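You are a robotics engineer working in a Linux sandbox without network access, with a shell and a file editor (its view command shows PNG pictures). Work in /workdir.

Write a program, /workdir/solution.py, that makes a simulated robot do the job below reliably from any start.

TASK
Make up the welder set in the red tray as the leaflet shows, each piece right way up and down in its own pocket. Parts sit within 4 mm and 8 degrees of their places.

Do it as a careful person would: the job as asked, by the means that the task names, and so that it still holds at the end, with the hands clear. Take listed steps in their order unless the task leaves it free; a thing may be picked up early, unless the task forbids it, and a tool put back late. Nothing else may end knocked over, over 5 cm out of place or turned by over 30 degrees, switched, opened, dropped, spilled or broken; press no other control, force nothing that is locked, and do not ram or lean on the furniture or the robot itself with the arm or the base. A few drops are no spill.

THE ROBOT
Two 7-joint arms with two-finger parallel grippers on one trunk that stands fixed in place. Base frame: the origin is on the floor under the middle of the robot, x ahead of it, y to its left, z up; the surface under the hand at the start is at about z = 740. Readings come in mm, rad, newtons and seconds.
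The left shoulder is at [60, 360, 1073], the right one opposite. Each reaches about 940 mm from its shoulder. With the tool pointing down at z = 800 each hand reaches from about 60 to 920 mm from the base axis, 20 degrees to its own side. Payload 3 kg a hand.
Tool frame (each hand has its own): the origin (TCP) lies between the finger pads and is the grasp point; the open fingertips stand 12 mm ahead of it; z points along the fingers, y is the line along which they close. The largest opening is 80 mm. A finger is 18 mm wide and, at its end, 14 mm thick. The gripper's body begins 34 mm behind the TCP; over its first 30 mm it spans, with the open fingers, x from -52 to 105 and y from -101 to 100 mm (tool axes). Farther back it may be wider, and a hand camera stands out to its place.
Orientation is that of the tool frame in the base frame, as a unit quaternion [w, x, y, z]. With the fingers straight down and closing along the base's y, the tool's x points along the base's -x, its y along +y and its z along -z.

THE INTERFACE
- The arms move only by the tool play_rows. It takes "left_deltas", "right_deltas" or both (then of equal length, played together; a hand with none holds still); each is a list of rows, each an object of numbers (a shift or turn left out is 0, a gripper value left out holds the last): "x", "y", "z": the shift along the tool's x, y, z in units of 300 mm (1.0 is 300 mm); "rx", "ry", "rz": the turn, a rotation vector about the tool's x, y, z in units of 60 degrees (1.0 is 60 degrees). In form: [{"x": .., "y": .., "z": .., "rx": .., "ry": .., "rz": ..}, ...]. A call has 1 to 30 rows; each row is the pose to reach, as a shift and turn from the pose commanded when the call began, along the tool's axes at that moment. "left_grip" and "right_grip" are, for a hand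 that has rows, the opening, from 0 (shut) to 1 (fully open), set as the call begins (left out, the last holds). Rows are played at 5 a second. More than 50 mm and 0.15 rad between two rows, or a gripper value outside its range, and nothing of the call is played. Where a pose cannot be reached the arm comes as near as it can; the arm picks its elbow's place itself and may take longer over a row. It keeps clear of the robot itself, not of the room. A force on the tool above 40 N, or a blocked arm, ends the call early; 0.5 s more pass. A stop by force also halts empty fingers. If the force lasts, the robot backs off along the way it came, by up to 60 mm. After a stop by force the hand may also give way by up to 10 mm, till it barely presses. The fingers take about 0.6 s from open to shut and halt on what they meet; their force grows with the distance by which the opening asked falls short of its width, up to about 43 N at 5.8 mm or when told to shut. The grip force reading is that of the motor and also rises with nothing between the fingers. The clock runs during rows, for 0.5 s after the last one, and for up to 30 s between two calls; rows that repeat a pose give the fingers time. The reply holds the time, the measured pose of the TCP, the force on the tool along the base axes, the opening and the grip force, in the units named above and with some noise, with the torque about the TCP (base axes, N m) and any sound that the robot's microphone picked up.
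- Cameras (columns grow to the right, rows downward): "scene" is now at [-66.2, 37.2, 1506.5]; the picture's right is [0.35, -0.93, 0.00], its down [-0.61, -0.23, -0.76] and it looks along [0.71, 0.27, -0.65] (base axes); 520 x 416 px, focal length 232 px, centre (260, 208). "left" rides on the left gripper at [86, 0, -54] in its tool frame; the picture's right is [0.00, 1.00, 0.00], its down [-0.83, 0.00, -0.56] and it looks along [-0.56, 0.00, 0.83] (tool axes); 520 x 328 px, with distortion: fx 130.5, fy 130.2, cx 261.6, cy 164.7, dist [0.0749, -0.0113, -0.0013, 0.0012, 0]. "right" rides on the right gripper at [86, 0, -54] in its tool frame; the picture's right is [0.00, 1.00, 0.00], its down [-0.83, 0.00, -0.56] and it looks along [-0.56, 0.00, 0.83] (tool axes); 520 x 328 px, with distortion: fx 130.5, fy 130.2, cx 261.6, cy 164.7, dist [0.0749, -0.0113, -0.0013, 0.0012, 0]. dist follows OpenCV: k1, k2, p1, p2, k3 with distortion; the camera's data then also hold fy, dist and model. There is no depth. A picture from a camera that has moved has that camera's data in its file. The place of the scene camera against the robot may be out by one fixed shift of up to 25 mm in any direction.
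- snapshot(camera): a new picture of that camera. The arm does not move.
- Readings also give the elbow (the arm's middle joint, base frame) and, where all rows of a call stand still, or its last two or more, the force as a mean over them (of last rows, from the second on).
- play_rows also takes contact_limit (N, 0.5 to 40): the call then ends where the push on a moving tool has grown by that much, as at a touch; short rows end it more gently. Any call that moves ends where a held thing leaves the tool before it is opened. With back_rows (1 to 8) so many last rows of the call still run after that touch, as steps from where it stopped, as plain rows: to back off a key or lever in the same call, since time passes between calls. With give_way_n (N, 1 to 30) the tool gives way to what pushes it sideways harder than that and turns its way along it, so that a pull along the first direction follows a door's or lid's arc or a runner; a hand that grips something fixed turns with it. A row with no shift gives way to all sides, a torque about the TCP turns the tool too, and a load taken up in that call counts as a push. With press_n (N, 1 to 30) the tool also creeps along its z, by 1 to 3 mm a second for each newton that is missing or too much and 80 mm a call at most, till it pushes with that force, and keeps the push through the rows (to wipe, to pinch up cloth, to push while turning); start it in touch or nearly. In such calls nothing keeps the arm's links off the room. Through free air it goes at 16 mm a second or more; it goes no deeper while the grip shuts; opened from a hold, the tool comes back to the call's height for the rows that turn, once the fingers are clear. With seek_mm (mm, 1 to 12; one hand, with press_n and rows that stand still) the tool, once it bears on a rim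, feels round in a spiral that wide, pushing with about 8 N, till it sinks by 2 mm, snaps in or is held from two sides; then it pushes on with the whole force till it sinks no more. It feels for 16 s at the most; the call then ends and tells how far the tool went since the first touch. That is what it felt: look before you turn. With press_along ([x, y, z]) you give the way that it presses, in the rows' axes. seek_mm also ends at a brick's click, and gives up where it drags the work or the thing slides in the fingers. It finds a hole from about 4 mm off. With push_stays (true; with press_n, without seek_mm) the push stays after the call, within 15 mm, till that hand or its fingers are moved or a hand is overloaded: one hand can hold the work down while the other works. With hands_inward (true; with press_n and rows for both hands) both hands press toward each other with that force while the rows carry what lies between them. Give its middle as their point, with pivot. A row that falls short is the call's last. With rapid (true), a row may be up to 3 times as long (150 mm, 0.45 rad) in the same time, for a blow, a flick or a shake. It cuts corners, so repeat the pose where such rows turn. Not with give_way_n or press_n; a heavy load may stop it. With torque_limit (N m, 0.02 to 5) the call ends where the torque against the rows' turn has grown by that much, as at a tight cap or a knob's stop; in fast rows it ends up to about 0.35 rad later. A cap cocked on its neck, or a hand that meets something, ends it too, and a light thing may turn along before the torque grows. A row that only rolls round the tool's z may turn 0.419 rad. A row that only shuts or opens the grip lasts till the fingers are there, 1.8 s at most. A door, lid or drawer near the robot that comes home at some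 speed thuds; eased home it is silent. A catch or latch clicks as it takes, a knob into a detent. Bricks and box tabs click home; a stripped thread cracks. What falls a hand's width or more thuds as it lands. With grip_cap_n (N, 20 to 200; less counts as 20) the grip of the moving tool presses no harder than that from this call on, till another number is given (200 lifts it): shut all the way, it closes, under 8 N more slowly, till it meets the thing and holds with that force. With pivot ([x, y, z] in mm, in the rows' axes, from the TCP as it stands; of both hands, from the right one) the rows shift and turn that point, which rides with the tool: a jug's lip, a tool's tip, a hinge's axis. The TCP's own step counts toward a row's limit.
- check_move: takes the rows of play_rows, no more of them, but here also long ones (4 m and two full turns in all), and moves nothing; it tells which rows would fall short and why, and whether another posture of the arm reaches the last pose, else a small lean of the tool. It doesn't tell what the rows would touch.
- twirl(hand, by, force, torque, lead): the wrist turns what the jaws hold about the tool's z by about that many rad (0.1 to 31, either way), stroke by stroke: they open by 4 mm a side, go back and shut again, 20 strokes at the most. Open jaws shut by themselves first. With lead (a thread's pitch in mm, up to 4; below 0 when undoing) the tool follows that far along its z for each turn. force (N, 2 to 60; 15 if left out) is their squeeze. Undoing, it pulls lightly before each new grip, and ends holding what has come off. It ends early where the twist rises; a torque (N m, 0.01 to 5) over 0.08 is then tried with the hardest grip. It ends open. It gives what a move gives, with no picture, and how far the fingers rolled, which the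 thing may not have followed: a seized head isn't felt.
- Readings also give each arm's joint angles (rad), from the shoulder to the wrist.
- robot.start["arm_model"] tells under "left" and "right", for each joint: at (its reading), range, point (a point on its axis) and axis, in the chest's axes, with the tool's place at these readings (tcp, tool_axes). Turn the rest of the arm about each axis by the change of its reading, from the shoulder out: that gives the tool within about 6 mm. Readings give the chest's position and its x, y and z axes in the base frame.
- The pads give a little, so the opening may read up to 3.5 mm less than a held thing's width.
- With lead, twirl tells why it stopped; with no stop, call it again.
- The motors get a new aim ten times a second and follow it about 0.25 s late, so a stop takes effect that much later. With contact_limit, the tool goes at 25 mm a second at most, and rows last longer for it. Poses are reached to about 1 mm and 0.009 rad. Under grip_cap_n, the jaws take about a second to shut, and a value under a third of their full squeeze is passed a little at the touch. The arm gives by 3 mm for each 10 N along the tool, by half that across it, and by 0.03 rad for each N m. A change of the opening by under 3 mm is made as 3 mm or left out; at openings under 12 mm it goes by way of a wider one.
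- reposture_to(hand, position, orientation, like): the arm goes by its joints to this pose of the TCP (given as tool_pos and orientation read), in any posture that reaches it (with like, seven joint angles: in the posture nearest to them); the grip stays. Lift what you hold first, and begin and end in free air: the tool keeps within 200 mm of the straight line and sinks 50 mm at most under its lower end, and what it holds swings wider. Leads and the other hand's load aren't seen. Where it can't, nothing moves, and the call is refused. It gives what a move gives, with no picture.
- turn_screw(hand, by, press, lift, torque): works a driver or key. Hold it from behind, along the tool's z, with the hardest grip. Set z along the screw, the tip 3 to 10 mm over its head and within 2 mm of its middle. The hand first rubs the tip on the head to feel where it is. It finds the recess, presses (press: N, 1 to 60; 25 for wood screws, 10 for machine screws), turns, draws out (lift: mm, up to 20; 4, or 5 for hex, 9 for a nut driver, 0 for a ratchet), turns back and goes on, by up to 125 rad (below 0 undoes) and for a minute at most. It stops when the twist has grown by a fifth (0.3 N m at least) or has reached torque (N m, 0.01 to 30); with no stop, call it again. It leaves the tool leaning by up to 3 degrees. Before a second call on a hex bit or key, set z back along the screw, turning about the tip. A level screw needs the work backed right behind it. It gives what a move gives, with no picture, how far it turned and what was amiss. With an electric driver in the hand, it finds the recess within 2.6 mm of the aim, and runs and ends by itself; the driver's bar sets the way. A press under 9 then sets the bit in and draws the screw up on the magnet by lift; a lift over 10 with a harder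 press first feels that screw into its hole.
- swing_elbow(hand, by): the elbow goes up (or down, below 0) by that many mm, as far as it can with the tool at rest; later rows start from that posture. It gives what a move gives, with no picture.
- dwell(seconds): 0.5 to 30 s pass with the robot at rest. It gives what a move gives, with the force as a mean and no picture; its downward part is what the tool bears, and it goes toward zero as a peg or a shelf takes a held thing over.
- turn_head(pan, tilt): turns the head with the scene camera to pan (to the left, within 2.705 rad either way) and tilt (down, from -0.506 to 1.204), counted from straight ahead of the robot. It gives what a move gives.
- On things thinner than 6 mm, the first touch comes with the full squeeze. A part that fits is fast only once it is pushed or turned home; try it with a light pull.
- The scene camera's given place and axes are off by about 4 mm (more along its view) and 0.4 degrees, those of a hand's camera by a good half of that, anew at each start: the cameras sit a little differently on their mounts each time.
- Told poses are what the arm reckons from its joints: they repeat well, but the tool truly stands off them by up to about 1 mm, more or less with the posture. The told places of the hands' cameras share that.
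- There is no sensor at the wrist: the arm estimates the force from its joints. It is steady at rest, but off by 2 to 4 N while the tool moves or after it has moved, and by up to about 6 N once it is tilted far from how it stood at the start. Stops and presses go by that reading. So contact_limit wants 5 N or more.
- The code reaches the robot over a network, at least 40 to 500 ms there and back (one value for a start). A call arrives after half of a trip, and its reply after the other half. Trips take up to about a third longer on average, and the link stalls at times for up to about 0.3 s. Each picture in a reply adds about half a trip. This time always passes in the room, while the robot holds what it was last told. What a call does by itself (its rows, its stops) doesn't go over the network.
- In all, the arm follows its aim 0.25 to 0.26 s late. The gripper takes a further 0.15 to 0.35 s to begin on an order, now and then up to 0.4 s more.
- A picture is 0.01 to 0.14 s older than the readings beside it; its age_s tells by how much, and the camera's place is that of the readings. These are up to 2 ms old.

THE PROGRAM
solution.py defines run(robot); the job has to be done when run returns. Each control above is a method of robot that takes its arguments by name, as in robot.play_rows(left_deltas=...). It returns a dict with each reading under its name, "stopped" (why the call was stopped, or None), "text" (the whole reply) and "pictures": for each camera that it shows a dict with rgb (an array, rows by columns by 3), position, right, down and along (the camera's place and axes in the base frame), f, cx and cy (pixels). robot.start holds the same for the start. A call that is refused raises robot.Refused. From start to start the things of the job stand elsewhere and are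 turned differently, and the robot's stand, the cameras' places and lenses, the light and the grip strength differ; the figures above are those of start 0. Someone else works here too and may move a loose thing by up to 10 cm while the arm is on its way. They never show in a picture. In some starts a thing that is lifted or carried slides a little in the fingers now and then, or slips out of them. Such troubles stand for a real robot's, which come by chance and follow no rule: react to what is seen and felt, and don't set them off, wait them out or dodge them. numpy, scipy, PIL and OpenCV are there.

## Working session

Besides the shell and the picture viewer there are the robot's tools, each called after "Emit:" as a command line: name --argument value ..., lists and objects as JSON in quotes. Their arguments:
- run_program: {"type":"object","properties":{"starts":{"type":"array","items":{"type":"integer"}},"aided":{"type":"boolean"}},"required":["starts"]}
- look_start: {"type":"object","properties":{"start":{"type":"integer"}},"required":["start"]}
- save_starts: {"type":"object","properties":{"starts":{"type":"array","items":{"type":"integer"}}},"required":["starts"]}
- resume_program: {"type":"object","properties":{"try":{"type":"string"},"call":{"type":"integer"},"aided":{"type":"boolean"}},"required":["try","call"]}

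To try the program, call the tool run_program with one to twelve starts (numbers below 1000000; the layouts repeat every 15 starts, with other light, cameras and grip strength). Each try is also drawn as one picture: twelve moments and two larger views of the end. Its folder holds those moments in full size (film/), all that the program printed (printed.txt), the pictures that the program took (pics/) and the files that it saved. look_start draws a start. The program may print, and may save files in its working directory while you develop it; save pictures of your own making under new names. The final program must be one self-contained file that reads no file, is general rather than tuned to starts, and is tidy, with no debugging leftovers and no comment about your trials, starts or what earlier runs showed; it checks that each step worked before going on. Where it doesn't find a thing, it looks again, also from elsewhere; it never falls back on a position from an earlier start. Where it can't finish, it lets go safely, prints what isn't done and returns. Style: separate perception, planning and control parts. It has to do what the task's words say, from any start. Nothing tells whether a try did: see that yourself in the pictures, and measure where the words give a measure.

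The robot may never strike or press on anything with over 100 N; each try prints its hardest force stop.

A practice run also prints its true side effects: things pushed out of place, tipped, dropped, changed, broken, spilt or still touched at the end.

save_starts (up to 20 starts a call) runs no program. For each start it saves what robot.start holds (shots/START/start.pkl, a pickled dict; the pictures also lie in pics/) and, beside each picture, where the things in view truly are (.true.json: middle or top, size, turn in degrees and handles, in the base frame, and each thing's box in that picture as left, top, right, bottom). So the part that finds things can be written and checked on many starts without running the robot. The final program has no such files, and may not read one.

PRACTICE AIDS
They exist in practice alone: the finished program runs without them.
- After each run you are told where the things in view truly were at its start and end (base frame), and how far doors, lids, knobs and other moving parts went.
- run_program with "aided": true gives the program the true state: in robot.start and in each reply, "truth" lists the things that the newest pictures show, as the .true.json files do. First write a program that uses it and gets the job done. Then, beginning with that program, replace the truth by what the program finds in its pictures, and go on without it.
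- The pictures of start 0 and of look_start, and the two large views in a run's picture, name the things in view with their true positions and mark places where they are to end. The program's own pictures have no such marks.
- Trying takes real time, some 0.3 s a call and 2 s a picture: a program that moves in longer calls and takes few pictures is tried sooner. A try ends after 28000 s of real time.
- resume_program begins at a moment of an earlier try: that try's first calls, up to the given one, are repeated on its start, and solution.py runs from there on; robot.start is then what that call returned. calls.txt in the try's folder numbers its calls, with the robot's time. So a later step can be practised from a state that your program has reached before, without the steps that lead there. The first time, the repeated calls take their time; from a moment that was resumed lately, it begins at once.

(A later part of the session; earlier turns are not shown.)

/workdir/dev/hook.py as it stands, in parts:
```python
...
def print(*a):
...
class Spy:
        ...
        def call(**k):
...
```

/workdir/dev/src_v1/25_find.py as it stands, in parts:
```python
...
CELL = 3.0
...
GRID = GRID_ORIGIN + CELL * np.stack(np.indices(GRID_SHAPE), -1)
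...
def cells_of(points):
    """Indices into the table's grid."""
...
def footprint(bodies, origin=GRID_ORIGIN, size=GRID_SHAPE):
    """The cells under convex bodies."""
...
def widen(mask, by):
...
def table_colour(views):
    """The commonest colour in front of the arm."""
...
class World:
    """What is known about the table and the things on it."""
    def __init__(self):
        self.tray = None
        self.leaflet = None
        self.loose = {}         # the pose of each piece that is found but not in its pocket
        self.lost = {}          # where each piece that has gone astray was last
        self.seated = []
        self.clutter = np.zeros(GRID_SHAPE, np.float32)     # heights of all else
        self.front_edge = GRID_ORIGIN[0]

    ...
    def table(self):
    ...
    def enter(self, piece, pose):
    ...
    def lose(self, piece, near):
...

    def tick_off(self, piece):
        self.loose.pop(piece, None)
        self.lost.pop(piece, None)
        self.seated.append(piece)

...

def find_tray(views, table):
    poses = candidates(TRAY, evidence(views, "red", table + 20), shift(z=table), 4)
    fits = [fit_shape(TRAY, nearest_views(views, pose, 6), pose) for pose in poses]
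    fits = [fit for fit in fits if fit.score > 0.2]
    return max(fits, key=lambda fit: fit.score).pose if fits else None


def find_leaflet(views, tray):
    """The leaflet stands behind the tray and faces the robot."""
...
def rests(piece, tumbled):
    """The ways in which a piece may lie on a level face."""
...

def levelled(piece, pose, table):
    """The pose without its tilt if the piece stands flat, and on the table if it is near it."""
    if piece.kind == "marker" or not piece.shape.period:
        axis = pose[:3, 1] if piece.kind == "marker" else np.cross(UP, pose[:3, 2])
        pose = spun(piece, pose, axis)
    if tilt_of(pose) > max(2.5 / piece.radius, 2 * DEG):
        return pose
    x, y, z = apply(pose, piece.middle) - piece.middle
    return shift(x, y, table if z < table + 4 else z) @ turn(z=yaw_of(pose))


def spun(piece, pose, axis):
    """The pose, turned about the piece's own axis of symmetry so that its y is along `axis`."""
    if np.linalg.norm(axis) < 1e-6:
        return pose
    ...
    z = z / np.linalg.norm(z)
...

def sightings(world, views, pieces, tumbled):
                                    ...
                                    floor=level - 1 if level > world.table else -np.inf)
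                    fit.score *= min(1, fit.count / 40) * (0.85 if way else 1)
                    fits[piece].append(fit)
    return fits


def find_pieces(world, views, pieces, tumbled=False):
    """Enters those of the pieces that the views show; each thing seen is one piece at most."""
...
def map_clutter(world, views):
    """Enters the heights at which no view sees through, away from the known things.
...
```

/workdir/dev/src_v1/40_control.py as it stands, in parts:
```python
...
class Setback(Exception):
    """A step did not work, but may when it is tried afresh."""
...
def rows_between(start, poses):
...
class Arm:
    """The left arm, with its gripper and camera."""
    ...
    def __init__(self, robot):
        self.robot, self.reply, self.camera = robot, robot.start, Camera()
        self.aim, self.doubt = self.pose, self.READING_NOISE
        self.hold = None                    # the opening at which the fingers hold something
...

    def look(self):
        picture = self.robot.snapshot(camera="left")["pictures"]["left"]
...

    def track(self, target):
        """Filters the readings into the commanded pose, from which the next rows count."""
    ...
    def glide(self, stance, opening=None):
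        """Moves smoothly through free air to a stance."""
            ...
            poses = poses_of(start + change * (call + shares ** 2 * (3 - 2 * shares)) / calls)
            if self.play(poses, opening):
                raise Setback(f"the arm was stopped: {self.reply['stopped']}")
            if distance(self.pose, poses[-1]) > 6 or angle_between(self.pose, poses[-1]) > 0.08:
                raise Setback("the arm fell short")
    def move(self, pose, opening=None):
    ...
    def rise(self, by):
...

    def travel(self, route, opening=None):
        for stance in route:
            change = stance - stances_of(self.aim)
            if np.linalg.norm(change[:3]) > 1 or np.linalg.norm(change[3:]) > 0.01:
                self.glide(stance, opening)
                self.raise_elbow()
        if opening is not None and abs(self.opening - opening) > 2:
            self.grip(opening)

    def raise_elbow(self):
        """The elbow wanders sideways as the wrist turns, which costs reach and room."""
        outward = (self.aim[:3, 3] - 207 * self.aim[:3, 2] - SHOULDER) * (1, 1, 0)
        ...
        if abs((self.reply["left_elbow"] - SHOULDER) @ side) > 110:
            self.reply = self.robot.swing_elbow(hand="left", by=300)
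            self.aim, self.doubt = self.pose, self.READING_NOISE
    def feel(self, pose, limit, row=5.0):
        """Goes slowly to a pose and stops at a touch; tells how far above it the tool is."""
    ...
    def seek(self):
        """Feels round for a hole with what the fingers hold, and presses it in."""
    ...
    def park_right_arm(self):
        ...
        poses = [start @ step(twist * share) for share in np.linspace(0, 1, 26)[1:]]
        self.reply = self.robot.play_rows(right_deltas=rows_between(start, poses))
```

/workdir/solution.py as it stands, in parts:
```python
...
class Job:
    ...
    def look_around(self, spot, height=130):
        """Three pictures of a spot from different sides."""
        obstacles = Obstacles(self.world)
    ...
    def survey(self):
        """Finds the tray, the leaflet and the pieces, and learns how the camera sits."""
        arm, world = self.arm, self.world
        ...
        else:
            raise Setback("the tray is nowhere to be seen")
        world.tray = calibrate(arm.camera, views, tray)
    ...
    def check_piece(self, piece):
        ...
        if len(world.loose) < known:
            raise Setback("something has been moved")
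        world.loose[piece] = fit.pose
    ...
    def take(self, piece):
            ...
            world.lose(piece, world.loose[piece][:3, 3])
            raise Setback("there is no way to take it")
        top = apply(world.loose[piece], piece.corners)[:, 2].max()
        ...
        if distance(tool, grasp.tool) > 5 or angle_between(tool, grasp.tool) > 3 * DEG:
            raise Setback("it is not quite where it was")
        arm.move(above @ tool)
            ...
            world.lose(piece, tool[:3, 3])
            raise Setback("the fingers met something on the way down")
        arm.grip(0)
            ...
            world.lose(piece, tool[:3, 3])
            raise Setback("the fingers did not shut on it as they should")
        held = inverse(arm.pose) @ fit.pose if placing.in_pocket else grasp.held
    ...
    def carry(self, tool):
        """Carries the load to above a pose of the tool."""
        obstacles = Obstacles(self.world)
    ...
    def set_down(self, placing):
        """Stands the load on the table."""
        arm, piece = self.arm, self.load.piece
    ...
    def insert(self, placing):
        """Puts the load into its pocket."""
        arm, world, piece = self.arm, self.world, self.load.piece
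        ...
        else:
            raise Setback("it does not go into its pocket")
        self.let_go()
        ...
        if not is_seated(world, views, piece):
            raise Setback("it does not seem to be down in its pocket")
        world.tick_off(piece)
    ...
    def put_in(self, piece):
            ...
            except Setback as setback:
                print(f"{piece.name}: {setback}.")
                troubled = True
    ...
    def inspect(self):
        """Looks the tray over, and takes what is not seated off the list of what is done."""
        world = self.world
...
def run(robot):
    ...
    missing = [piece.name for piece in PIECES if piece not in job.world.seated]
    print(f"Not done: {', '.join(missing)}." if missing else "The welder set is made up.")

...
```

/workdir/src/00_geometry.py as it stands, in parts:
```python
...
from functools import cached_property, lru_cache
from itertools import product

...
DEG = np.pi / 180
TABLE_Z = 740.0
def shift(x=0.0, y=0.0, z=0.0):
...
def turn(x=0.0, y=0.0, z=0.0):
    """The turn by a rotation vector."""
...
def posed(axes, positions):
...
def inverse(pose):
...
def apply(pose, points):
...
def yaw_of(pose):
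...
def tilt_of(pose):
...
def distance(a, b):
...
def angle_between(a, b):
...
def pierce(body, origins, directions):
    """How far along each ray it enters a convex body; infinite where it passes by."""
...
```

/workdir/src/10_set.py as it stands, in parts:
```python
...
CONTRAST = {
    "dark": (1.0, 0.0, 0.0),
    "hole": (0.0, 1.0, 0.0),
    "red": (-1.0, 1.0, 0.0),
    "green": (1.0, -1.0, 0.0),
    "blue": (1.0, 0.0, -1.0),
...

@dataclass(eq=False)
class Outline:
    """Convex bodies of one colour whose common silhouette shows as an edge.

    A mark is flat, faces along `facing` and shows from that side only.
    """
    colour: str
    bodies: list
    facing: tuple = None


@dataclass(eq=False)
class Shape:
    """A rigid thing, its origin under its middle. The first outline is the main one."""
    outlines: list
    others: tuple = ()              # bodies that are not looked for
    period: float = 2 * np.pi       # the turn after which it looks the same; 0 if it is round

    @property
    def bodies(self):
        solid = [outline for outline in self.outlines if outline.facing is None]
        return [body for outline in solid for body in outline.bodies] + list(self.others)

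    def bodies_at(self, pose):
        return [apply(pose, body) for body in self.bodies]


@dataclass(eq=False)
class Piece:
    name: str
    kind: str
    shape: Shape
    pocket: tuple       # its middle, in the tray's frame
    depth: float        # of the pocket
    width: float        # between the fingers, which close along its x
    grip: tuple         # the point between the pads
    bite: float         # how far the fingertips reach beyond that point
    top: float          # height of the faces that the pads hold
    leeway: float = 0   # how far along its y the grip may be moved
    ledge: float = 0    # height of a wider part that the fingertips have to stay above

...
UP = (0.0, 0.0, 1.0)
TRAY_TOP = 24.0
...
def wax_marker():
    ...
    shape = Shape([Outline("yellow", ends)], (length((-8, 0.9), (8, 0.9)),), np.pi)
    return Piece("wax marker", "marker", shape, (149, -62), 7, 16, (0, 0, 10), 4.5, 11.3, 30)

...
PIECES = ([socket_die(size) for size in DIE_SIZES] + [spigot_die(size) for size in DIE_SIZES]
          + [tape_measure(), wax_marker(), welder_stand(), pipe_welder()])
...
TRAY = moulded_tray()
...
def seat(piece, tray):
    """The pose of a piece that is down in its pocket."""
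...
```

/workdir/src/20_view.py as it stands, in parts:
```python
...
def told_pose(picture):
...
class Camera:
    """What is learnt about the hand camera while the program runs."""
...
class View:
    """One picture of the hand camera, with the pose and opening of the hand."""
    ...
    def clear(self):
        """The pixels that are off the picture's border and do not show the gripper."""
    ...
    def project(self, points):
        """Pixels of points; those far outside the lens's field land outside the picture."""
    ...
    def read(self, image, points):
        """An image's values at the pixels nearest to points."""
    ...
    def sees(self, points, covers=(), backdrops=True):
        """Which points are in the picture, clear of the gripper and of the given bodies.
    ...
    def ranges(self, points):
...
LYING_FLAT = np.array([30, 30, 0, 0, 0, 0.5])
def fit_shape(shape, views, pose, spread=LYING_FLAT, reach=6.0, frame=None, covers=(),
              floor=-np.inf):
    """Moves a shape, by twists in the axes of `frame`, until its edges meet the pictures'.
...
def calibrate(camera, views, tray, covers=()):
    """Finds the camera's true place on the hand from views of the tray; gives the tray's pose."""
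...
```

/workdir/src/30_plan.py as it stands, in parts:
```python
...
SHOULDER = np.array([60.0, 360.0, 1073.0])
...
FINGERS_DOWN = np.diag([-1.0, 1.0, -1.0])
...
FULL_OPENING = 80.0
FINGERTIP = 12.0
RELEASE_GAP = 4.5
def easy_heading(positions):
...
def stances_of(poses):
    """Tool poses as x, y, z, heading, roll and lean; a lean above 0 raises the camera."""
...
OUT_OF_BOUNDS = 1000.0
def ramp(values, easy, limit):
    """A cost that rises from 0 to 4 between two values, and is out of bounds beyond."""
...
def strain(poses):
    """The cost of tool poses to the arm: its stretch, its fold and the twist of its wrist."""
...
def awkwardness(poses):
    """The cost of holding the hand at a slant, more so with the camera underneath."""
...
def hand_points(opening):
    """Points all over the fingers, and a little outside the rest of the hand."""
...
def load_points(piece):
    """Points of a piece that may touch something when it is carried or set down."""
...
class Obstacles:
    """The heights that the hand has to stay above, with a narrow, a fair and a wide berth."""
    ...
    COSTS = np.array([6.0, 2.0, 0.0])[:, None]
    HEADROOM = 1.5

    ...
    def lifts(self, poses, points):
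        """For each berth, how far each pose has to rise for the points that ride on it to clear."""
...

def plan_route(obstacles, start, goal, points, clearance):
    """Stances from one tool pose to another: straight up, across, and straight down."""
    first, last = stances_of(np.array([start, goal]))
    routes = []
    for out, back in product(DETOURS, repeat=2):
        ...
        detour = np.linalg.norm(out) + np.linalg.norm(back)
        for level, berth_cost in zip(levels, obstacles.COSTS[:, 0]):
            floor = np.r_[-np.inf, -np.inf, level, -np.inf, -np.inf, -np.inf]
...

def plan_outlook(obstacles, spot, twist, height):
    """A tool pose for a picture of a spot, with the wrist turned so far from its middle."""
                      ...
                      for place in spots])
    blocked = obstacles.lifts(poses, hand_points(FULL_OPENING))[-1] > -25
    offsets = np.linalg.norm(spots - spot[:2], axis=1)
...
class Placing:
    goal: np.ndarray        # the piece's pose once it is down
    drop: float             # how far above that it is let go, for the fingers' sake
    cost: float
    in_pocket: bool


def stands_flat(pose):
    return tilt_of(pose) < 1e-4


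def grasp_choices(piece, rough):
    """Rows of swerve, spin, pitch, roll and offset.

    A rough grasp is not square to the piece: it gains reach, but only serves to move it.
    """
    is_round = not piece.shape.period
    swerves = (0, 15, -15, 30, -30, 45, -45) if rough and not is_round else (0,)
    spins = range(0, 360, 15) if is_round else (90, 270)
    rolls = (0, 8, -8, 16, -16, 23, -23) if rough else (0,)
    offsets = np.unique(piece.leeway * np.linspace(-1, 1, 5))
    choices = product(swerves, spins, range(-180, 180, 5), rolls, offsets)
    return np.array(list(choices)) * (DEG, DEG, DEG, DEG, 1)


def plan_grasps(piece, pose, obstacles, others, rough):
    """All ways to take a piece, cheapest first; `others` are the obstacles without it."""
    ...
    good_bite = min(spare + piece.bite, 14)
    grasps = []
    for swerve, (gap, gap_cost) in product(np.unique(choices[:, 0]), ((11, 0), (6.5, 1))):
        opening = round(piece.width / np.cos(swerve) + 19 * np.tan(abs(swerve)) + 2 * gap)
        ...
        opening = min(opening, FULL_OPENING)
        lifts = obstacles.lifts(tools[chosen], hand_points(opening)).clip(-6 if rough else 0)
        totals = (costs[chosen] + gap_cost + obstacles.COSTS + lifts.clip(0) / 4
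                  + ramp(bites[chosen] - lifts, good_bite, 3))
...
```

```bash
cd /workdir; cat > dev/ed.py <<'EOF'
def sub(f,a,b):
    f='/workdir/'+f; s=open(f).read(); assert s.count(a)==1,(f,s.count(a),a); open(f,'w').write(s.replace(a,b))
def between(f,a,b,new):
    """replace from the start of a up to (not including) b; b=None: to the end"""
    f='/workdir/'+f; s=open(f).read(); assert s.count(a)==1,(f,a); i=s.index(a); j=len(s) if b is None else s.index(b,i+1); open(f,'w').write(s[:i]+new+s[j:])
EOF
cat > src/27_check.py <<'EOF'
# ======================================================================================
# Perception, 3: close looks that check a step
# ======================================================================================

def refit(view, piece, pose, covers, reach=8.0):
    """Fits a piece that rests as before, but may have been pushed along."""
    turns = bool(piece.shape.period or abs(pose[2, 2]) < 0.99)
    return fit_shape(piece.shape, [view], pose, LYING_FLAT * (1, 1, 1, 1, 1, turns), reach,
                     shift(*apply(pose, piece.middle)), covers)


def identify(world, view, piece):
    """The loose piece that fits best where this one is thought to be, and its fit."""
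    pose, covers = world.loose[piece], world.bodies(piece)
    fits = {other: refit(view, other, pose, covers) for other in world.loose
            if other is piece or (other.kind == piece.kind and stands_flat(pose))}
    return max(fits.items(), key=lambda item: item[1].score + 0.15 * (item[0] is piece))


def has_gone(view, piece, pose):
    """Whether the view shows bare table where a piece should be."""
    cores = [0.6 * body[::2] + 0.4 * body.mean(axis=0) for body in piece.shape.outlines[0].bodies]
    points = apply(pose, np.vstack(cores))
    points = points[view.sees(points) & (view.ranges(points) < 330)]
    return len(points) > 5 and view.read(view.bare, points).mean() > 0.45


def notice_changes(world, views):
    for piece, pose in list(world.loose.items()):
        if any(has_gone(view, piece, pose) for view in views):
            world.lose(piece, pose[:3, 3])


def follow_tray(world, views, covers=()):
    """Finds where the tray has slid or been moved to; tells whether the views showed it."""
    fit = fit_shape(TRAY, views, world.tray, reach=4.0, covers=world.bodies() + list(covers))
    if fit.count < 100:
        return False
    pose = fit.pose if fit.score > 0.33 else find_tray(views, world.table, 0.33)
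    if pose is not None:
        world.tray = pose
    return pose is not None


def is_seated(world, views, piece):
    """Whether the views show a piece level and right down in its pocket."""
    pose = seat(piece, world.tray)
    fits = [fit_shape(piece.shape, views, way, np.array([0.3, 0.3, 8, 0.05, 0.05, 0.003]), 4.0,
                      covers=world.bodies(piece), floor=world.table + TRAY_TOP + 1)
            for way in (pose, shift(z=piece.depth / 2) @ pose)]
    fit = max(fits, key=lambda fit: fit.score)
    errors = apply(fit.pose, piece.corners) - apply(pose, piece.corners)
    return (fit.score > 0.35 and np.linalg.norm(errors.mean(axis=0)) < 3.2
            and errors[:, 2].max() < max(4.5, 0.45 * piece.depth))


def surface_points(view, piece, held):
    """The points of a held piece that the view shows, in the tool's frame."""
    bodies = [apply(held, body) for body in piece.shape.outlines[0].bodies]
    mask = np.zeros(view.clear.shape, np.uint8)
    for body in bodies:
        pixels = view.project(apply(view.tool, body)).round().astype(np.int32)
        cv2.fillConvexPoly(mask, cv2.convexHull(pixels[pixels[:, 0] > -999]), 1)
    eye = inverse(view.tool) @ view.pose
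    rays = view.rays[ndimage.binary_erosion(mask & view.clear)] @ eye[:3, :3].T
    rays = rays[::len(rays) // 1200 + 1]
    depths = np.min([pierce(body, eye[None, :3, 3], rays) for body in bodies], axis=0)
    return eye[:3, 3] + (rays * depths[:, None])[np.isfinite(depths)]


def texture(view, piece, point_sets):
    """The fine pattern of light and dark at each set of points, as a unit vector."""
    image = np.float32(view.rgb / view.camera.table_colour @ CONTRAST[piece.shape.outlines[0].colour])
    relief = np.tanh((image - cv2.GaussianBlur(image, (0, 0), 2.0)) / 0.05)
    pixels = np.float32([view.project(points) for points in point_sets])
    values = cv2.remap(relief, pixels, None, cv2.INTER_LINEAR)
    values -= values.mean(axis=1, keepdims=True)
    return values / (np.linalg.norm(values, axis=1, keepdims=True) + 1e-9)


def slide_between(before, after, piece, held):
    """How a held piece has sunk and swung between the pads, in the tool's frame; None if not."""
    points = surface_points(before, piece, held)
    pattern = texture(before, piece, [apply(before.tool, points)])[0]
    sags, swings = np.array(list(product(np.arange(0, 15, 0.5), np.arange(-24, 25, 2) * DEG))).T
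    slides = [shift(*-sag * after.tool[2, :3]) @ turn(y=swing) for sag, swing in zip(sags, swings)]
    matches = texture(after, piece, [apply(after.tool @ way, points) for way in slides]) @ pattern
    best = np.argmax(matches - 0.1 * (sags > 1) - 0.13 * (swings != 0) - 0.2 * abs(swings))
    return slides[best] if sags[best] > 1 or swings[best] else None


EOF
python3 - <<'EOF'
import sys; sys.path.insert(0,'dev')
from ed import *
f='src/25_find.py'
sub(f,"""def find_tray(views, table):""","""def find_tray(views, table, least_score):""")
sub(f,"fit.score > 0.2]","fit.score > least_score]")
between(f,'def levelled(','def spun(','''def stands_flat(pose):
    return tilt_of(pose) < 1e-4


def levelled(piece, pose, table):
    """The pose without its tilt if the piece is nearly level, and on a face that it is near."""
    if piece.kind == "marker" or not piece.shape.period:
        axis = pose[:3, 1] if piece.kind == "marker" else np.cross(UP, pose[:3, 2])
        pose = spun(piece, pose, axis)
    if abs(pose[2, 2]) < np.cos(max(2.5 / piece.radius, 2 * DEG)):
        return pose
    rest = rests(piece, True)[0 if pose[2, 2] > 0 else -1]
    x, y, z = apply(pose, piece.middle) - apply(rest, piece.middle)
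    z = table if z < table + 4 else table + TRAY_TOP if abs(z - table - TRAY_TOP) < 3.5 else z
    return shift(x, y, z) @ turn(z=yaw_of(pose @ inverse(rest))) @ rest


''')
sub(f,"""                    fit.score *= min(1, fit.count / 40) * (0.85 if way else 1)
""","""                    fit.score *= min(1, fit.count / 40) * (0.85 if way else 1)
                    if tumbled and world.clutter[cells_of(fit.pose[None, :3, 3])][0] > 0:
                        fit.score -= 0.15
""")
sub(f,"""        self.seated = []
""","""        self.seated = []
        self.failed_grasps = []
""")
sub(f,"""    def tick_off(self""","""    def block(self, bodies, height):
        \"\"\"Notes that something unknown stands under these bodies.\"\"\"
        self.clutter = np.maximum(self.clutter, np.float32(height * widen(footprint(bodies), 25)))

    def tick_off(self""")

f='src/30_plan.py'
sub(f,"HEADROOM = 1.5","HEADROOM = 2.5")
sub(f,'''def stands_flat(pose):
    return tilt_of(pose) < 1e-4


''','')
sub(f,'''def plan_route(obstacles, start, goal, points, clearance):
    """Stances from one tool pose to another: straight up, across, and straight down."""
    first, last = stances_of(np.array([start, goal]))
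''','''def plan_route(obstacles, start, goal, points, clearance, least):
    """Stances from one tool pose to another: straight up, across, and straight down.

    The points that ride on the tool cross at the height `least` or above.
    """
    first, last = stances_of(np.array([start, goal]))
    least -= min((points @ pose[2, :3]).min() for pose in (start, goal))
''')
sub(f,"for level, berth_cost in zip(levels, obstacles.COSTS[:, 0]):","for level, berth_cost in zip(levels.clip(least), obstacles.COSTS[:, 0]):")
sub(f,"def plan_outlook(obstacles, spot, twist, height):","def plan_outlook(obstacles, spot, twist, height, points):")
sub(f,"obstacles.lifts(poses, hand_points(FULL_OPENING))[-1] > -25","obstacles.lifts(poses, points)[-1] > -20")
sub(f,"""    drop: float             # how far above that it is let go, for the fingers' sake
    cost: float
    in_pocket: bool
""","""    drop: float             # how far above that the fingers have to stop
    cost: float
""")
between(f,'def plan_grasps(','    grasps = []\n','''def plan_grasps(world, piece, obstacles, others, rough):
    """All ways to take a piece, cheapest first; `others` are the obstacles without it."""
    pose, choices = world.loose[piece], grasp_choices(piece, rough)
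    swerves = Rotation.from_rotvec(choices[:, :1] * UP).as_matrix()
    axes = swerves @ pose[:3, :3] @ Rotation.from_euler("ZYX", choices[:, 1:4]).as_matrix()
    axes = axes @ FINGERS_DOWN
    grip = piece.grip if pose[2, 2] > -0.5 else piece.middle
    pivots = apply(pose, grip + choices[:, 4:] * (0, 1, 0))
    tools = posed(axes, pivots + (piece.bite - FINGERTIP) * axes[:, :, 2])
    turned = posed(swerves, pivots - np.einsum("nij,nj->ni", swerves, pivots)) @ pose
    if not piece.shape.period:
        turned = turned @ posed(Rotation.from_rotvec(choices[:, 1:2] * UP).as_matrix(), 0 * pivots)
    costs = (strain(tools) + awkwardness(tools)
             + abs(choices) @ (1 / (8 * DEG), 0, 0, 1 / (3 * DEG), 1 / 10))
    costs[axes[:, 2, 2] > -np.cos(56 * DEG)] = OUT_OF_BOUNDS
    for failed in world.failed_grasps:
        costs += 4 * ((np.linalg.norm(tools[:, :3, 3] - failed[:3, 3], axis=1) < 15)
                      & (np.einsum("nij,ij->n", axes, failed[:3, :3]) > 2.8))
    upright = pose[2, 2] > 0.9
    spare = piece.top - piece.grip[2] if upright else 0
    bites = spare - piece.bite * axes[:, 2, 2] + abs(axes[:, 2, :2]) @ (5.5, -piece.width / 2)
    good_bite = min(spare + piece.bite, 14)
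    corners = piece.grip[2] + piece.bite * axes[:, 2, 2] - 9.5 * abs(axes[:, 2, 0])
    least_lifts = np.maximum(piece.ledge * upright - corners, -6 if rough else 0)
''')
sub(f,".clip(-6 if rough else 0)\n",".clip(least_lifts[chosen])\n")
between(f,'@dataclass\nclass Goals:',None,'''@dataclass
class Goals:
    """Poses in which a piece may be put down, and what each costs."""
    poses: np.ndarray
    costs: np.ndarray
    most_drop: float


def pocket_goals(world, piece):
    yaws = np.arange(0, 2 * np.pi - 1e-6, piece.shape.period or 15 * DEG)
    poses = np.array([seat(piece, world.tray) @ turn(z=yaw) for yaw in yaws])
    return Goals(poses, np.zeros(len(poses)), piece.depth - 2.5)


def table_goals(world, piece, others, pose):
    """Sets of free places on the table near a pose: upright ones first, then other ways up.

    A piece that is let go at a small tilt rights itself.
    """
    room = CELL * cv2.distanceTransform(np.uint8(others.fields[0, ::2, ::2] < world.table + 2),
                                        cv2.DIST_L2, 5)
    spots = GRID[::10, ::10].reshape(-1, 2)
    reach = np.linalg.norm(spots - SHOULDER[:2], axis=1)
    spots = spots[(abs(reach - 540) < 160) & (spots[:, 0] > world.front_edge + 80 + piece.radius)]
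    costs = (np.linalg.norm(spots - pose[:2, 3], axis=1) / 80
             + np.maximum(min(piece.radius, 60) + 55 - room[cells_of(spots)], 0) / 8)
    yaws = np.array([turn(z=yaw) for yaw in np.arange(0, 360, 15) * DEG])
    places = posed(np.eye(3), np.c_[spots, np.full(len(spots), world.table)])[:, None] @ yaws
    places, costs = places.reshape(-1, 4, 4), np.repeat(costs, len(yaws))
    order = np.argsort(costs, kind="stable")[:2400]
    tilts = np.array([0, 12, -12, 24, -24] if pose[2, 2] < 0.7 else [0]) * DEG
    for rest in rests(piece, pose[2, 2] < 0.7):
        free = order[others.lifts(places[order] @ rest, load_points(piece))[-1] < 4][:96]
        tipped = [turn(y=tilt) @ rest for tilt in tilts]
        tipped = [shift(z=-apply(way, piece.corners)[:, 2].min()) @ way for way in tipped]
        yield Goals(np.concatenate([places[free] @ way for way in tipped]),
                    np.concatenate([costs[free] + abs(tilt) / (5 * DEG) for tilt in tilts]), 5.0)


def plan_placing(piece, held, goals, others, heading):
    """The cheapest way to put a held piece down at one of the goals, or None."""
    tools = goals.poses @ inverse(held)
    possible = np.flatnonzero(tools[:, 2, 2] < -np.cos(62 * DEG))
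    if not len(possible):
        return None
    tools = tools[possible]
    drops = others.lifts(tools, hand_points(round(piece.width + 2 * RELEASE_GAP)))
    costs = (goals.costs[possible] + strain(tools) + awkwardness(tools) / 2 + others.COSTS
             + abs(stances_of(tools)[:, 3] - heading) / (150 * DEG)
             + ramp(drops, -1, goals.most_drop))
    berth, index = np.unravel_index(costs.argmin(), costs.shape)
    if costs[berth, index] >= OUT_OF_BOUNDS:
        return None
    return Placing(goals.poses[possible[index]], drops[berth, index], costs[berth, index])


def cheapest_grasp(piece, grasps, goals, others):
    """The best grasp from which one of the goals can be reached, with the cost of both."""
    best = (np.inf, None)
    for grasp in grasps[:600]:
        if grasp.cost >= best[0]:
            break
        placing = plan_placing(piece, grasp.held, goals, others, stances_of(grasp.tool)[3])
        if placing and grasp.cost + placing.cost < best[0]:
            best = (grasp.cost + placing.cost, grasp)
    return best


def plan_taking(world, piece, obstacles):
    """A grasp, and whether it is for the pocket; if not, it brings the piece to a handier place."""
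    pose, others = world.loose[piece], Obstacles(world, piece)
    cost, direct = np.inf, None
    if stands_flat(pose):
        grasps = plan_grasps(world, piece, obstacles, others, rough=False)
        cost, direct = cheapest_grasp(piece, grasps, pocket_goals(world, piece), others)
    if cost > 13:
        grasps = plan_grasps(world, piece, obstacles, others, rough=True)
        for goals in table_goals(world, piece, others, pose):
            detour, grasp = cheapest_grasp(piece, grasps, goals, others)
            if detour + 5 < cost:
                return grasp, False
    return direct, True


''')
sub('src/10_set.py',"16, (0, 0, 10), 4.5, 11.3, 30)","16, (0, 0, 10), 3.5, 11.3, 30)")

f='src/40_control.py'
sub(f,"""        self.robot, self.reply, self.camera = robot, robot.start, Camera()
""","""        self.robot, self.reply = robot, robot.start
        self.camera = Camera(inverse(self.pose) @ told_pose(robot.start["pictures"]["left"]))
""")
between(f,'    def look(self):','    def track(','''    def call(self, control, **arguments):
        try:
            return getattr(self.robot, control)(**arguments)
        except self.robot.Refused as refusal:
            raise Setback(f"a call was refused ({refusal})") from refusal

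    def look(self):
        picture = self.call("snapshot", camera="left")["pictures"]["left"]
        return View(picture, self.camera, self.opening)

    def play(self, poses, opening=None, **options):
        """Plays a row for each pose; tells why the call was stopped, if it was."""
        if opening is not None:
            options["left_grip"] = min(opening / FULL_OPENING, 1.0)
        self.reply = self.call("play_rows", left_deltas=rows_between(self.aim, poses), **options)
        self.track(poses[-1])
        stopped = self.reply["stopped"]
        if self.hold is not None:
            if stopped:
                self.reply = self.call("dwell", seconds=0.5)
            if self.opening < 0.6 * self.hold:
                self.grip(self.hold + 2 * RELEASE_GAP)
                raise Setback("it slipped out of the fingers")
        return stopped

''')
sub(f,"""            if self.play(poses, opening):
                raise Setback(f"the arm was stopped: {self.reply['stopped']}")
""","""            if stopped := self.play(poses, opening):
                raise Setback(f"the arm was {stopped}")
""")
between(f,'    def travel(','    def raise_elbow(','''    def travel(self, route, opening=None):
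        """Follows a route; the fingers move only once the hand is up at its first stance."""
        for index, stance in enumerate(route):
            change = stance - stances_of(self.aim)
            if np.linalg.norm(change[:3]) > 1 or np.linalg.norm(change[3:]) > 0.01:
                self.glide(stance, opening if index else None)
                self.raise_elbow()
        if opening is not None and abs(self.opening - opening) > 2:
            self.grip(opening)

''')
sub(f,'''self.robot.swing_elbow(hand="left", by=300)''','''self.call("swing_elbow", hand="left", by=300)''')
sub(f,'''self.robot.play_rows(right_deltas=rows_between(start, poses))''','''self.call("play_rows", right_deltas=rows_between(start, poses))''')
EOF
cat > src/50_job.py <<'EOF'
# ======================================================================================
# The job
# ======================================================================================

ROUNDS = 3
ATTEMPTS = 16

# Stances of the tool, high above everything, that show the table from all sides.
SURVEY = np.array([(470, 782, 1030, 40, 0, 18), (515, 380, 1010, 0, 0, 10),
                   (470, 18, 1030, -40, 0, 18), (695, 84, 1070, -200, 0, 15),
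                   (645, 400, 1060, -180, 0, 10), (660, 725, 1070, -150, 0, 15),
                   (440, 400, 1010, -170, 0, 0)]) * (1, 1, 1, DEG, DEG, DEG)
SEARCH_SPOTS = np.array(list(product((380, 590, 780), (0, 220, 440, 660, 860))))
NUDGES = ((0, 0), (0, 0), (1.3, 0), (-1.3, 0))


@dataclass
class Load:
    piece: Piece
    held: np.ndarray        # its pose in the tool's frame
    view: View              # shows it held like that
    for_pocket: bool        # if not, it is to be stood on the table and taken afresh

    def bodies_at(self, tool):
        return self.piece.shape.bodies_at(tool @ self.held)


class Job:
    def __init__(self, robot):
        self.arm, self.world, self.load = Arm(robot), World(), None

    # ---- getting about

    def riders(self, opening=FULL_OPENING):
        """Points all over the hand and what it holds."""
        if self.load:
            load = apply(self.load.held, load_points(self.load.piece))
            return np.vstack([hand_points(round(self.arm.opening)), load])
        return np.vstack([hand_points(round(self.arm.opening)), hand_points(opening)])

    def route_to(self, pose, obstacles, opening=FULL_OPENING):
        """A load is carried low, and the empty hand goes above anything that may be moved."""
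        clearance, least = (13, 44) if self.load else (20, 72)
        return plan_route(obstacles, self.arm.aim, pose, self.riders(opening), clearance,
                          self.world.table + least)

    def go(self, pose, obstacles, opening=FULL_OPENING):
        self.arm.travel(self.route_to(pose, obstacles, opening), None if self.load else opening)

    def carry(self, pose):
        """Carries the load to above a pose of the tool."""
        self.arm.travel(self.route_to(pose, Obstacles(self.world))[:-1])

    # ---- looking

    def look_around(self, spot, height=130):
        """Three pictures of a spot from different sides."""
        arm, obstacles = self.arm, Obstacles(self.world)
        twists = np.array([-115, 0, 115]) * DEG
        views = []
        for twist in twists[::-1] if stances_of(arm.aim)[3] > easy_heading(arm.aim[:3, 3]) else twists:
            self.go(plan_outlook(obstacles, spot, twist, height, self.riders()), obstacles)
            views.append(arm.look())
        return views

    def survey(self):
        """Finds the tray, the leaflet and the pieces, and learns how the camera sits."""
        arm, world = self.arm, self.world
        arm.park_right_arm()
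        arm.rise(max(1040 - arm.aim[2, 3], 0))
        views = []
        for nearer in (0, 35):
            for stance in SURVEY:
                arm.travel([stance - (nearer, 0, nearer / 2, 0, 0, 0)], FULL_OPENING)
                views.append(arm.look())
            arm.camera.table_colour = table_colour(views)
            tray = find_tray(views, TABLE_Z, 0.2)
            if tray is not None:
                break
        else:
            raise Setback("the tray is nowhere to be seen")
        world.tray = calibrate(arm.camera, views, tray)
        world.leaflet = find_leaflet(views, world.tray)
        map_clutter(world, views)
        views += self.look_around(world.tray[:3, 3], 110)
        world.tray = calibrate(arm.camera, views, world.tray)
        find_pieces(world, views, PIECES)
        map_clutter(world, views)

    def search(self, piece):
        """Looks for a lost piece where it was last, then ever further from there."""
        world = self.world
        last = world.lost[piece]
        for spot in [last] + sorted(SEARCH_SPOTS, key=lambda spot: np.linalg.norm(spot - last[:2])):
            views = self.look_around(spot)
            if follow_tray(world, views):
                for found in [lost for lost in world.lost if is_seated(world, views, lost)]:
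                    world.tick_off(found)
            notice_changes(world, views)
            find_pieces(world, views, list(world.lost), tumbled=True)
            if piece not in world.lost:
                return
        del world.lost[piece]
        print(f"The {piece.name} is nowhere to be seen.")

    def check_piece(self, piece):
        """Takes a close look at a piece from above; tells how it has moved."""
        world, view = self.world, self.arm.look()
        pose = world.loose[piece]
        best, fit = identify(world, view, piece)
        if fit.score < (0.4 if stands_flat(pose) else 0.25):
            world.lose(piece, pose[:3, 3])
        elif best is not piece:
            world.loose[piece], world.loose[best] = world.loose[best], fit.pose
            raise Setback(f"the {best.name} was mistaken for it")
        else:
            world.loose[piece] = fit.pose
        notice_changes(world, [view])
        if world.lost:
            raise Setback("something has been moved")
        return fit.pose @ inverse(pose)

    def check_load(self):
        """Takes a look at the load and the tray; tells whether the tray was to be seen."""
        load, view = self.load, self.arm.look()
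        slide = slide_between(load.view, view, load.piece, load.held)
        if slide is not None:
            load.held, load.view = slide @ load.held, view
            raise Setback("it has slid in the fingers")
        notice_changes(self.world, [view])
        return follow_tray(self.world, [view], load.bodies_at(view.tool))

    # ---- taking

    def take(self, piece):
        arm, world = self.arm, self.world
        obstacles = Obstacles(world)
        grasp, for_pocket = plan_taking(world, piece, obstacles)
        if grasp is None:
            world.lose(piece, world.loose[piece][:3, 3])
            raise Setback("there is no way to take it")
        top = apply(world.loose[piece], piece.corners)[:, 2].max()
        above = shift(z=top + 20 + FINGERTIP - grasp.tool[2, 3])
        world.failed_grasps.append(grasp.tool)
        self.go(above @ grasp.tool, obstacles, grasp.opening)
        tool = self.check_piece(piece) @ grasp.tool
        if distance(tool, grasp.tool) > 5 or angle_between(tool, grasp.tool) > 8 * DEG:
            raise Setback("it is not quite where it was")
        arm.move(above @ tool)
        if arm.feel(tool, 8) > 3:
            world.lose(piece, tool[:3, 3])
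            raise Setback("the fingers met something on the way down")
        arm.grip(0)
        view = arm.look()
        fit = refit(view, piece, tool @ grasp.held, world.bodies(piece), 4.0)
        for_pocket &= abs(arm.opening + 1 - piece.width) < 3 and fit.score > 0.25
        if abs(arm.opening - piece.width) > 0.45 * piece.width:
            arm.grip(grasp.opening)
            world.lose(piece, tool[:3, 3])
            raise Setback("the fingers did not shut on it")
        held = inverse(view.tool) @ fit.pose if for_pocket else grasp.held
        arm.hold, self.load = arm.opening, Load(piece, held, view, for_pocket)
        world.failed_grasps.pop()
        del world.loose[piece]

    # ---- putting down

    def put_down(self):
        """Puts the load into its pocket if it is held well for that, else on the table."""
        world, load = self.world, self.load
        obstacles, heading = Obstacles(world), stances_of(self.arm.aim)[3]
        if load.for_pocket:
            goals = pocket_goals(world, load.piece)
            if placing := plan_placing(load.piece, load.held, goals, obstacles, heading):
                return self.insert(placing)
        for goals in table_goals(world, load.piece, obstacles, self.arm.aim @ load.held):
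            if placing := plan_placing(load.piece, load.held, goals, obstacles, heading):
                return self.set_down(placing)
        self.arm.feel(shift(z=world.table - self.arm.aim[2, 3]) @ self.arm.aim, 6)
        self.let_go()

    def let_go(self, square_up=False):
        """Opens and rises; a second pinch squares a piece that may have rolled as it dropped."""
        arm, piece = self.arm, self.load.piece
        pose, wide = arm.pose @ self.load.held, arm.opening + 1 + 2 * RELEASE_GAP
        self.load = None
        self.world.lose(piece, pose[:3, 3])
        for opening in (wide, piece.width - 2, wide) if square_up else (wide,):
            arm.grip(opening)
        arm.rise(apply(pose, piece.corners)[:, 2].max() + 20 + FINGERTIP - arm.aim[2, 3])

    def set_down(self, placing):
        """Stands the load on the table."""
        arm, world, piece = self.arm, self.world, self.load.piece
        tool = placing.goal @ inverse(self.load.held)
        self.carry(tool)
        self.check_load()
        if arm.feel(shift(z=-8) @ tool, 7, 4.0) > 8 + 13:
            world.block(self.load.bodies_at(tool), 45)
            raise Setback("something is in the way on the table")
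        self.let_go()
        pose = levelled(piece, placing.goal, world.table)
        fit = refit(arm.look(), piece, pose, world.bodies())
        if stands_flat(pose) and fit.score > 0.6:
            world.enter(piece, fit.pose)

    def push_in(self, seated, drop):
        """Lowers the load toward the tool's pose for its seat; tells whether it got in."""
        arm, release = self.arm, max(drop, -1.0)
        deep_enough = seated[2, 3] + max(drop, 0) + 2.5
        arm.feel(shift(z=release) @ seated, 6, 2.5)
        if arm.pose[2, 3] > deep_enough and not self.load.piece.leeway:
            self.check_load()
            arm.seek()
        return arm.pose[2, 3] < deep_enough

    def insert(self, placing):
        """Puts the load into its pocket."""
        arm, world, load, piece = self.arm, self.world, self.load, self.load.piece
        in_tray = inverse(world.tray) @ placing.goal @ inverse(load.held)

        def tool(height):
            return shift(z=height) @ world.tray @ in_tray

        aimed = tool(piece.depth)
        self.carry(aimed)
        if not (seen := self.check_load()):
            follow_tray(world, self.look_around(world.tray[:3, 3]))
        if distance(tool(piece.depth), aimed) > 8 or angle_between(tool(0), aimed) > 3 * DEG:
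            raise Setback("the tray has been moved")
        if not seen:
            self.carry(aimed)
        for nudge in NUDGES if arm.feel(tool(piece.depth + 6), 8) < 3 else ():
            self.check_load()
            arm.move(tool(piece.depth + 3) @ shift(*nudge))
            if self.push_in(tool(0) @ shift(*nudge), placing.drop):
                break
            arm.rise(tool(piece.depth + 6)[2, 3] - arm.aim[2, 3])
        else:
            load.for_pocket = False
            raise Setback("it does not go into its pocket")
        self.let_go(square_up=piece.kind == "marker")
        views = [arm.look()]
        follow_tray(world, views, piece.shape.bodies_at(seat(piece, world.tray)))
        if not is_seated(world, views, piece):
            raise Setback("it does not seem to be down in its pocket")
        world.tick_off(piece)

    # ---- the whole

    def advance(self, piece):
        """Finds what is lost, takes the piece unless it is held, and puts it down."""
        world = self.world
        while world.lost and not self.load:
            self.search(piece if piece in world.lost else next(iter(world.lost)))
        if piece in world.loose:
            self.take(piece)
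        if self.load:
            self.put_down()

    def put_in(self, piece):
        """Works on a piece till it is seated, or gives up on it with the hand empty."""
        world = self.world
        if piece not in world.loose and piece not in world.lost:
            world.lose(piece, world.tray[:3, 3])
        for attempt in count():
            wanted = piece in world.loose or piece in world.lost
            if not self.load and (attempt >= ATTEMPTS or not wanted):
                return
            if attempt >= 2 * ATTEMPTS:
                raise Setback(f"the {piece.name} cannot be put down")
            if attempt >= ATTEMPTS:
                self.load.for_pocket = False
            try:
                self.advance(piece)
            except Setback as setback:
                print(f"{piece.name}: {setback}.")
                if self.load and self.arm.hold is None:
                    world.lose(piece, (self.arm.pose @ self.load.held)[:3, 3])
                    self.load = None

    def inspect(self):
        """Looks the tray over, and takes what is not seated off the list of what is done."""
        world = self.world
        views = self.look_around(world.tray[:3, 3])
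        follow_tray(world, views)
        for piece in [piece for piece in world.seated if not is_seated(world, views, piece)]:
            world.lose(piece, seat(piece, world.tray)[:3, 3])

    def do(self):
        self.survey()
        for _ in range(ROUNDS):
            for piece in PIECES:
                if piece not in self.world.seated:
                    self.put_in(piece)
            self.inspect()
            if len(self.world.seated) == len(PIECES):
                return

    def withdraw(self):
        """Sets down whatever is still held, and takes the hand up, clear of everything."""
        arm = self.arm
        if self.load:
            arm.feel(shift(z=self.world.table - arm.aim[2, 3]) @ arm.aim, 6)
            self.let_go()
        arm.rise(max(TABLE_Z + 230 - arm.aim[2, 3], 0))


def run(robot):
    job = Job(robot)
    for stage in (job.do, job.withdraw):
        try:
            stage()
        except Setback as setback:
            print(f"Stopped: {setback}.")
    missing = [piece.name for piece in PIECES if piece not in job.world.seated]
    print(f"Not done: {', '.join(missing)}." if missing else "The welder set is made up.")
EOF
sed -i 's/^from itertools import product/from itertools import count, product/' src/00_geometry.py; grep -n "\bcount\b" src/*.py | grep -v "fit.count\|itertools" | cut -c1-120; cat dev/t_plan.py
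```

```text
src/20_view.py:119:        Bodies behind the points count too, unless `backdrops` is false.
src/20_view.py:170:        count = int(np.clip(marks[-1] / 2.0, 10, 250))
src/20_view.py:171:        places = (np.arange(count) + 0.5) * marks[-1] / count
src/20_view.py:175:        keep = np.ones(count, bool)
src/20_view.py:245:    count: int          # of outline points in view
src/20_view.py:268:    count = sum(len(e.found) for e in edges)
src/20_view.py:269:    score = np.sum(np.exp(-0.5 * ((misses - equations @ change) / 0.6) ** 2)) / max(count, 1)
src/20_view.py:270:    return Fit(fitted, score, count)
src/25_find.py:53:def candidates(shape, votes, rest, count):
src/25_find.py:77:            if len(poses) == count:
src/25_find.py:82:def nearest_views(views, pose, count=4):
src/25_find.py:85:    return sorted(showing, key=lambda view: distance(view.pose, pose))[:count]
src/40_control.py:66:        """Filters the readings into the commanded pose, from which the next rows count."""
src/50_job.py:266:        for attempt in count():
exec(open('/workdir/dev/lib.py').read())
for s in map(int,sys.argv[1:]):
    V,T,cam=loadsurvey(s); w=World(); w.tray,w.leaflet,w.clutter=pickle.load(open(f'/workdir/dev/world{s}.pkl','rb'))[:3]; w.front_edge=215
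    for p in PIECES: w.loose[p]=shift(z=w.table-740)@truepose(T,truename(p))
    print('start',s); t00=time.time()
    for p in PIECES:
        for k in range(3):
            t0=time.time(); ob,ot=Obstacles(w),Obstacles(w,p); g,pl=plan_move(w,p,ob,ot)
            r=np.linalg.norm(w.loose[p][:2,3]-SHOULDER[:2])
            if g is None: print('  NO PLAN',p.name,round(r)); break
            a=stances_of(g.tool); tool=shift(z=pl.drop)@pl.goal@inverse(g.held); b=stances_of(tool)
            pts=np.vstack([hand_points(round(p.width)),apply(g.held,load_points(p))])
            R=plan_route(ot,g.tool,shift(z=p.depth+8)@tool,pts,14)
            det=np.linalg.norm(R[1][:2]-R[0][:2]); sw=wrap(yaw_of(g.tool@g.held)-yaw_of(w.loose[p]))/DEG
            if g.cost+pl.cost>7 or not pl.in_pocket or det>0 or '-v' in os.environ.get('V',''):
                print(f'  {p.name:17s} r{r:4.0f} {"direct" if pl.in_pocket else "RELOC "} cost {g.cost:4.1f}+{pl.cost:4.1f} h,roll,lean',(a[3:]/DEG).round(),f'sw {sw:.0f} open {g.opening} tip {g.tool[2,3]-12-w.table:.0f} ->',b[:2].round(),(b[3:]/DEG).round(),f'drop {pl.drop:.1f} carry {R[0][2]-g.tool[2,3]:.0f} detour {det:.0f} {time.time()-t0:.1f}s',flush=True)
            if pl.in_pocket: break
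            w.loose[p]=pl.goal
        del w.loose[p]; w.seated.append(p)
    print('  time',round(time.time()-t00))
```

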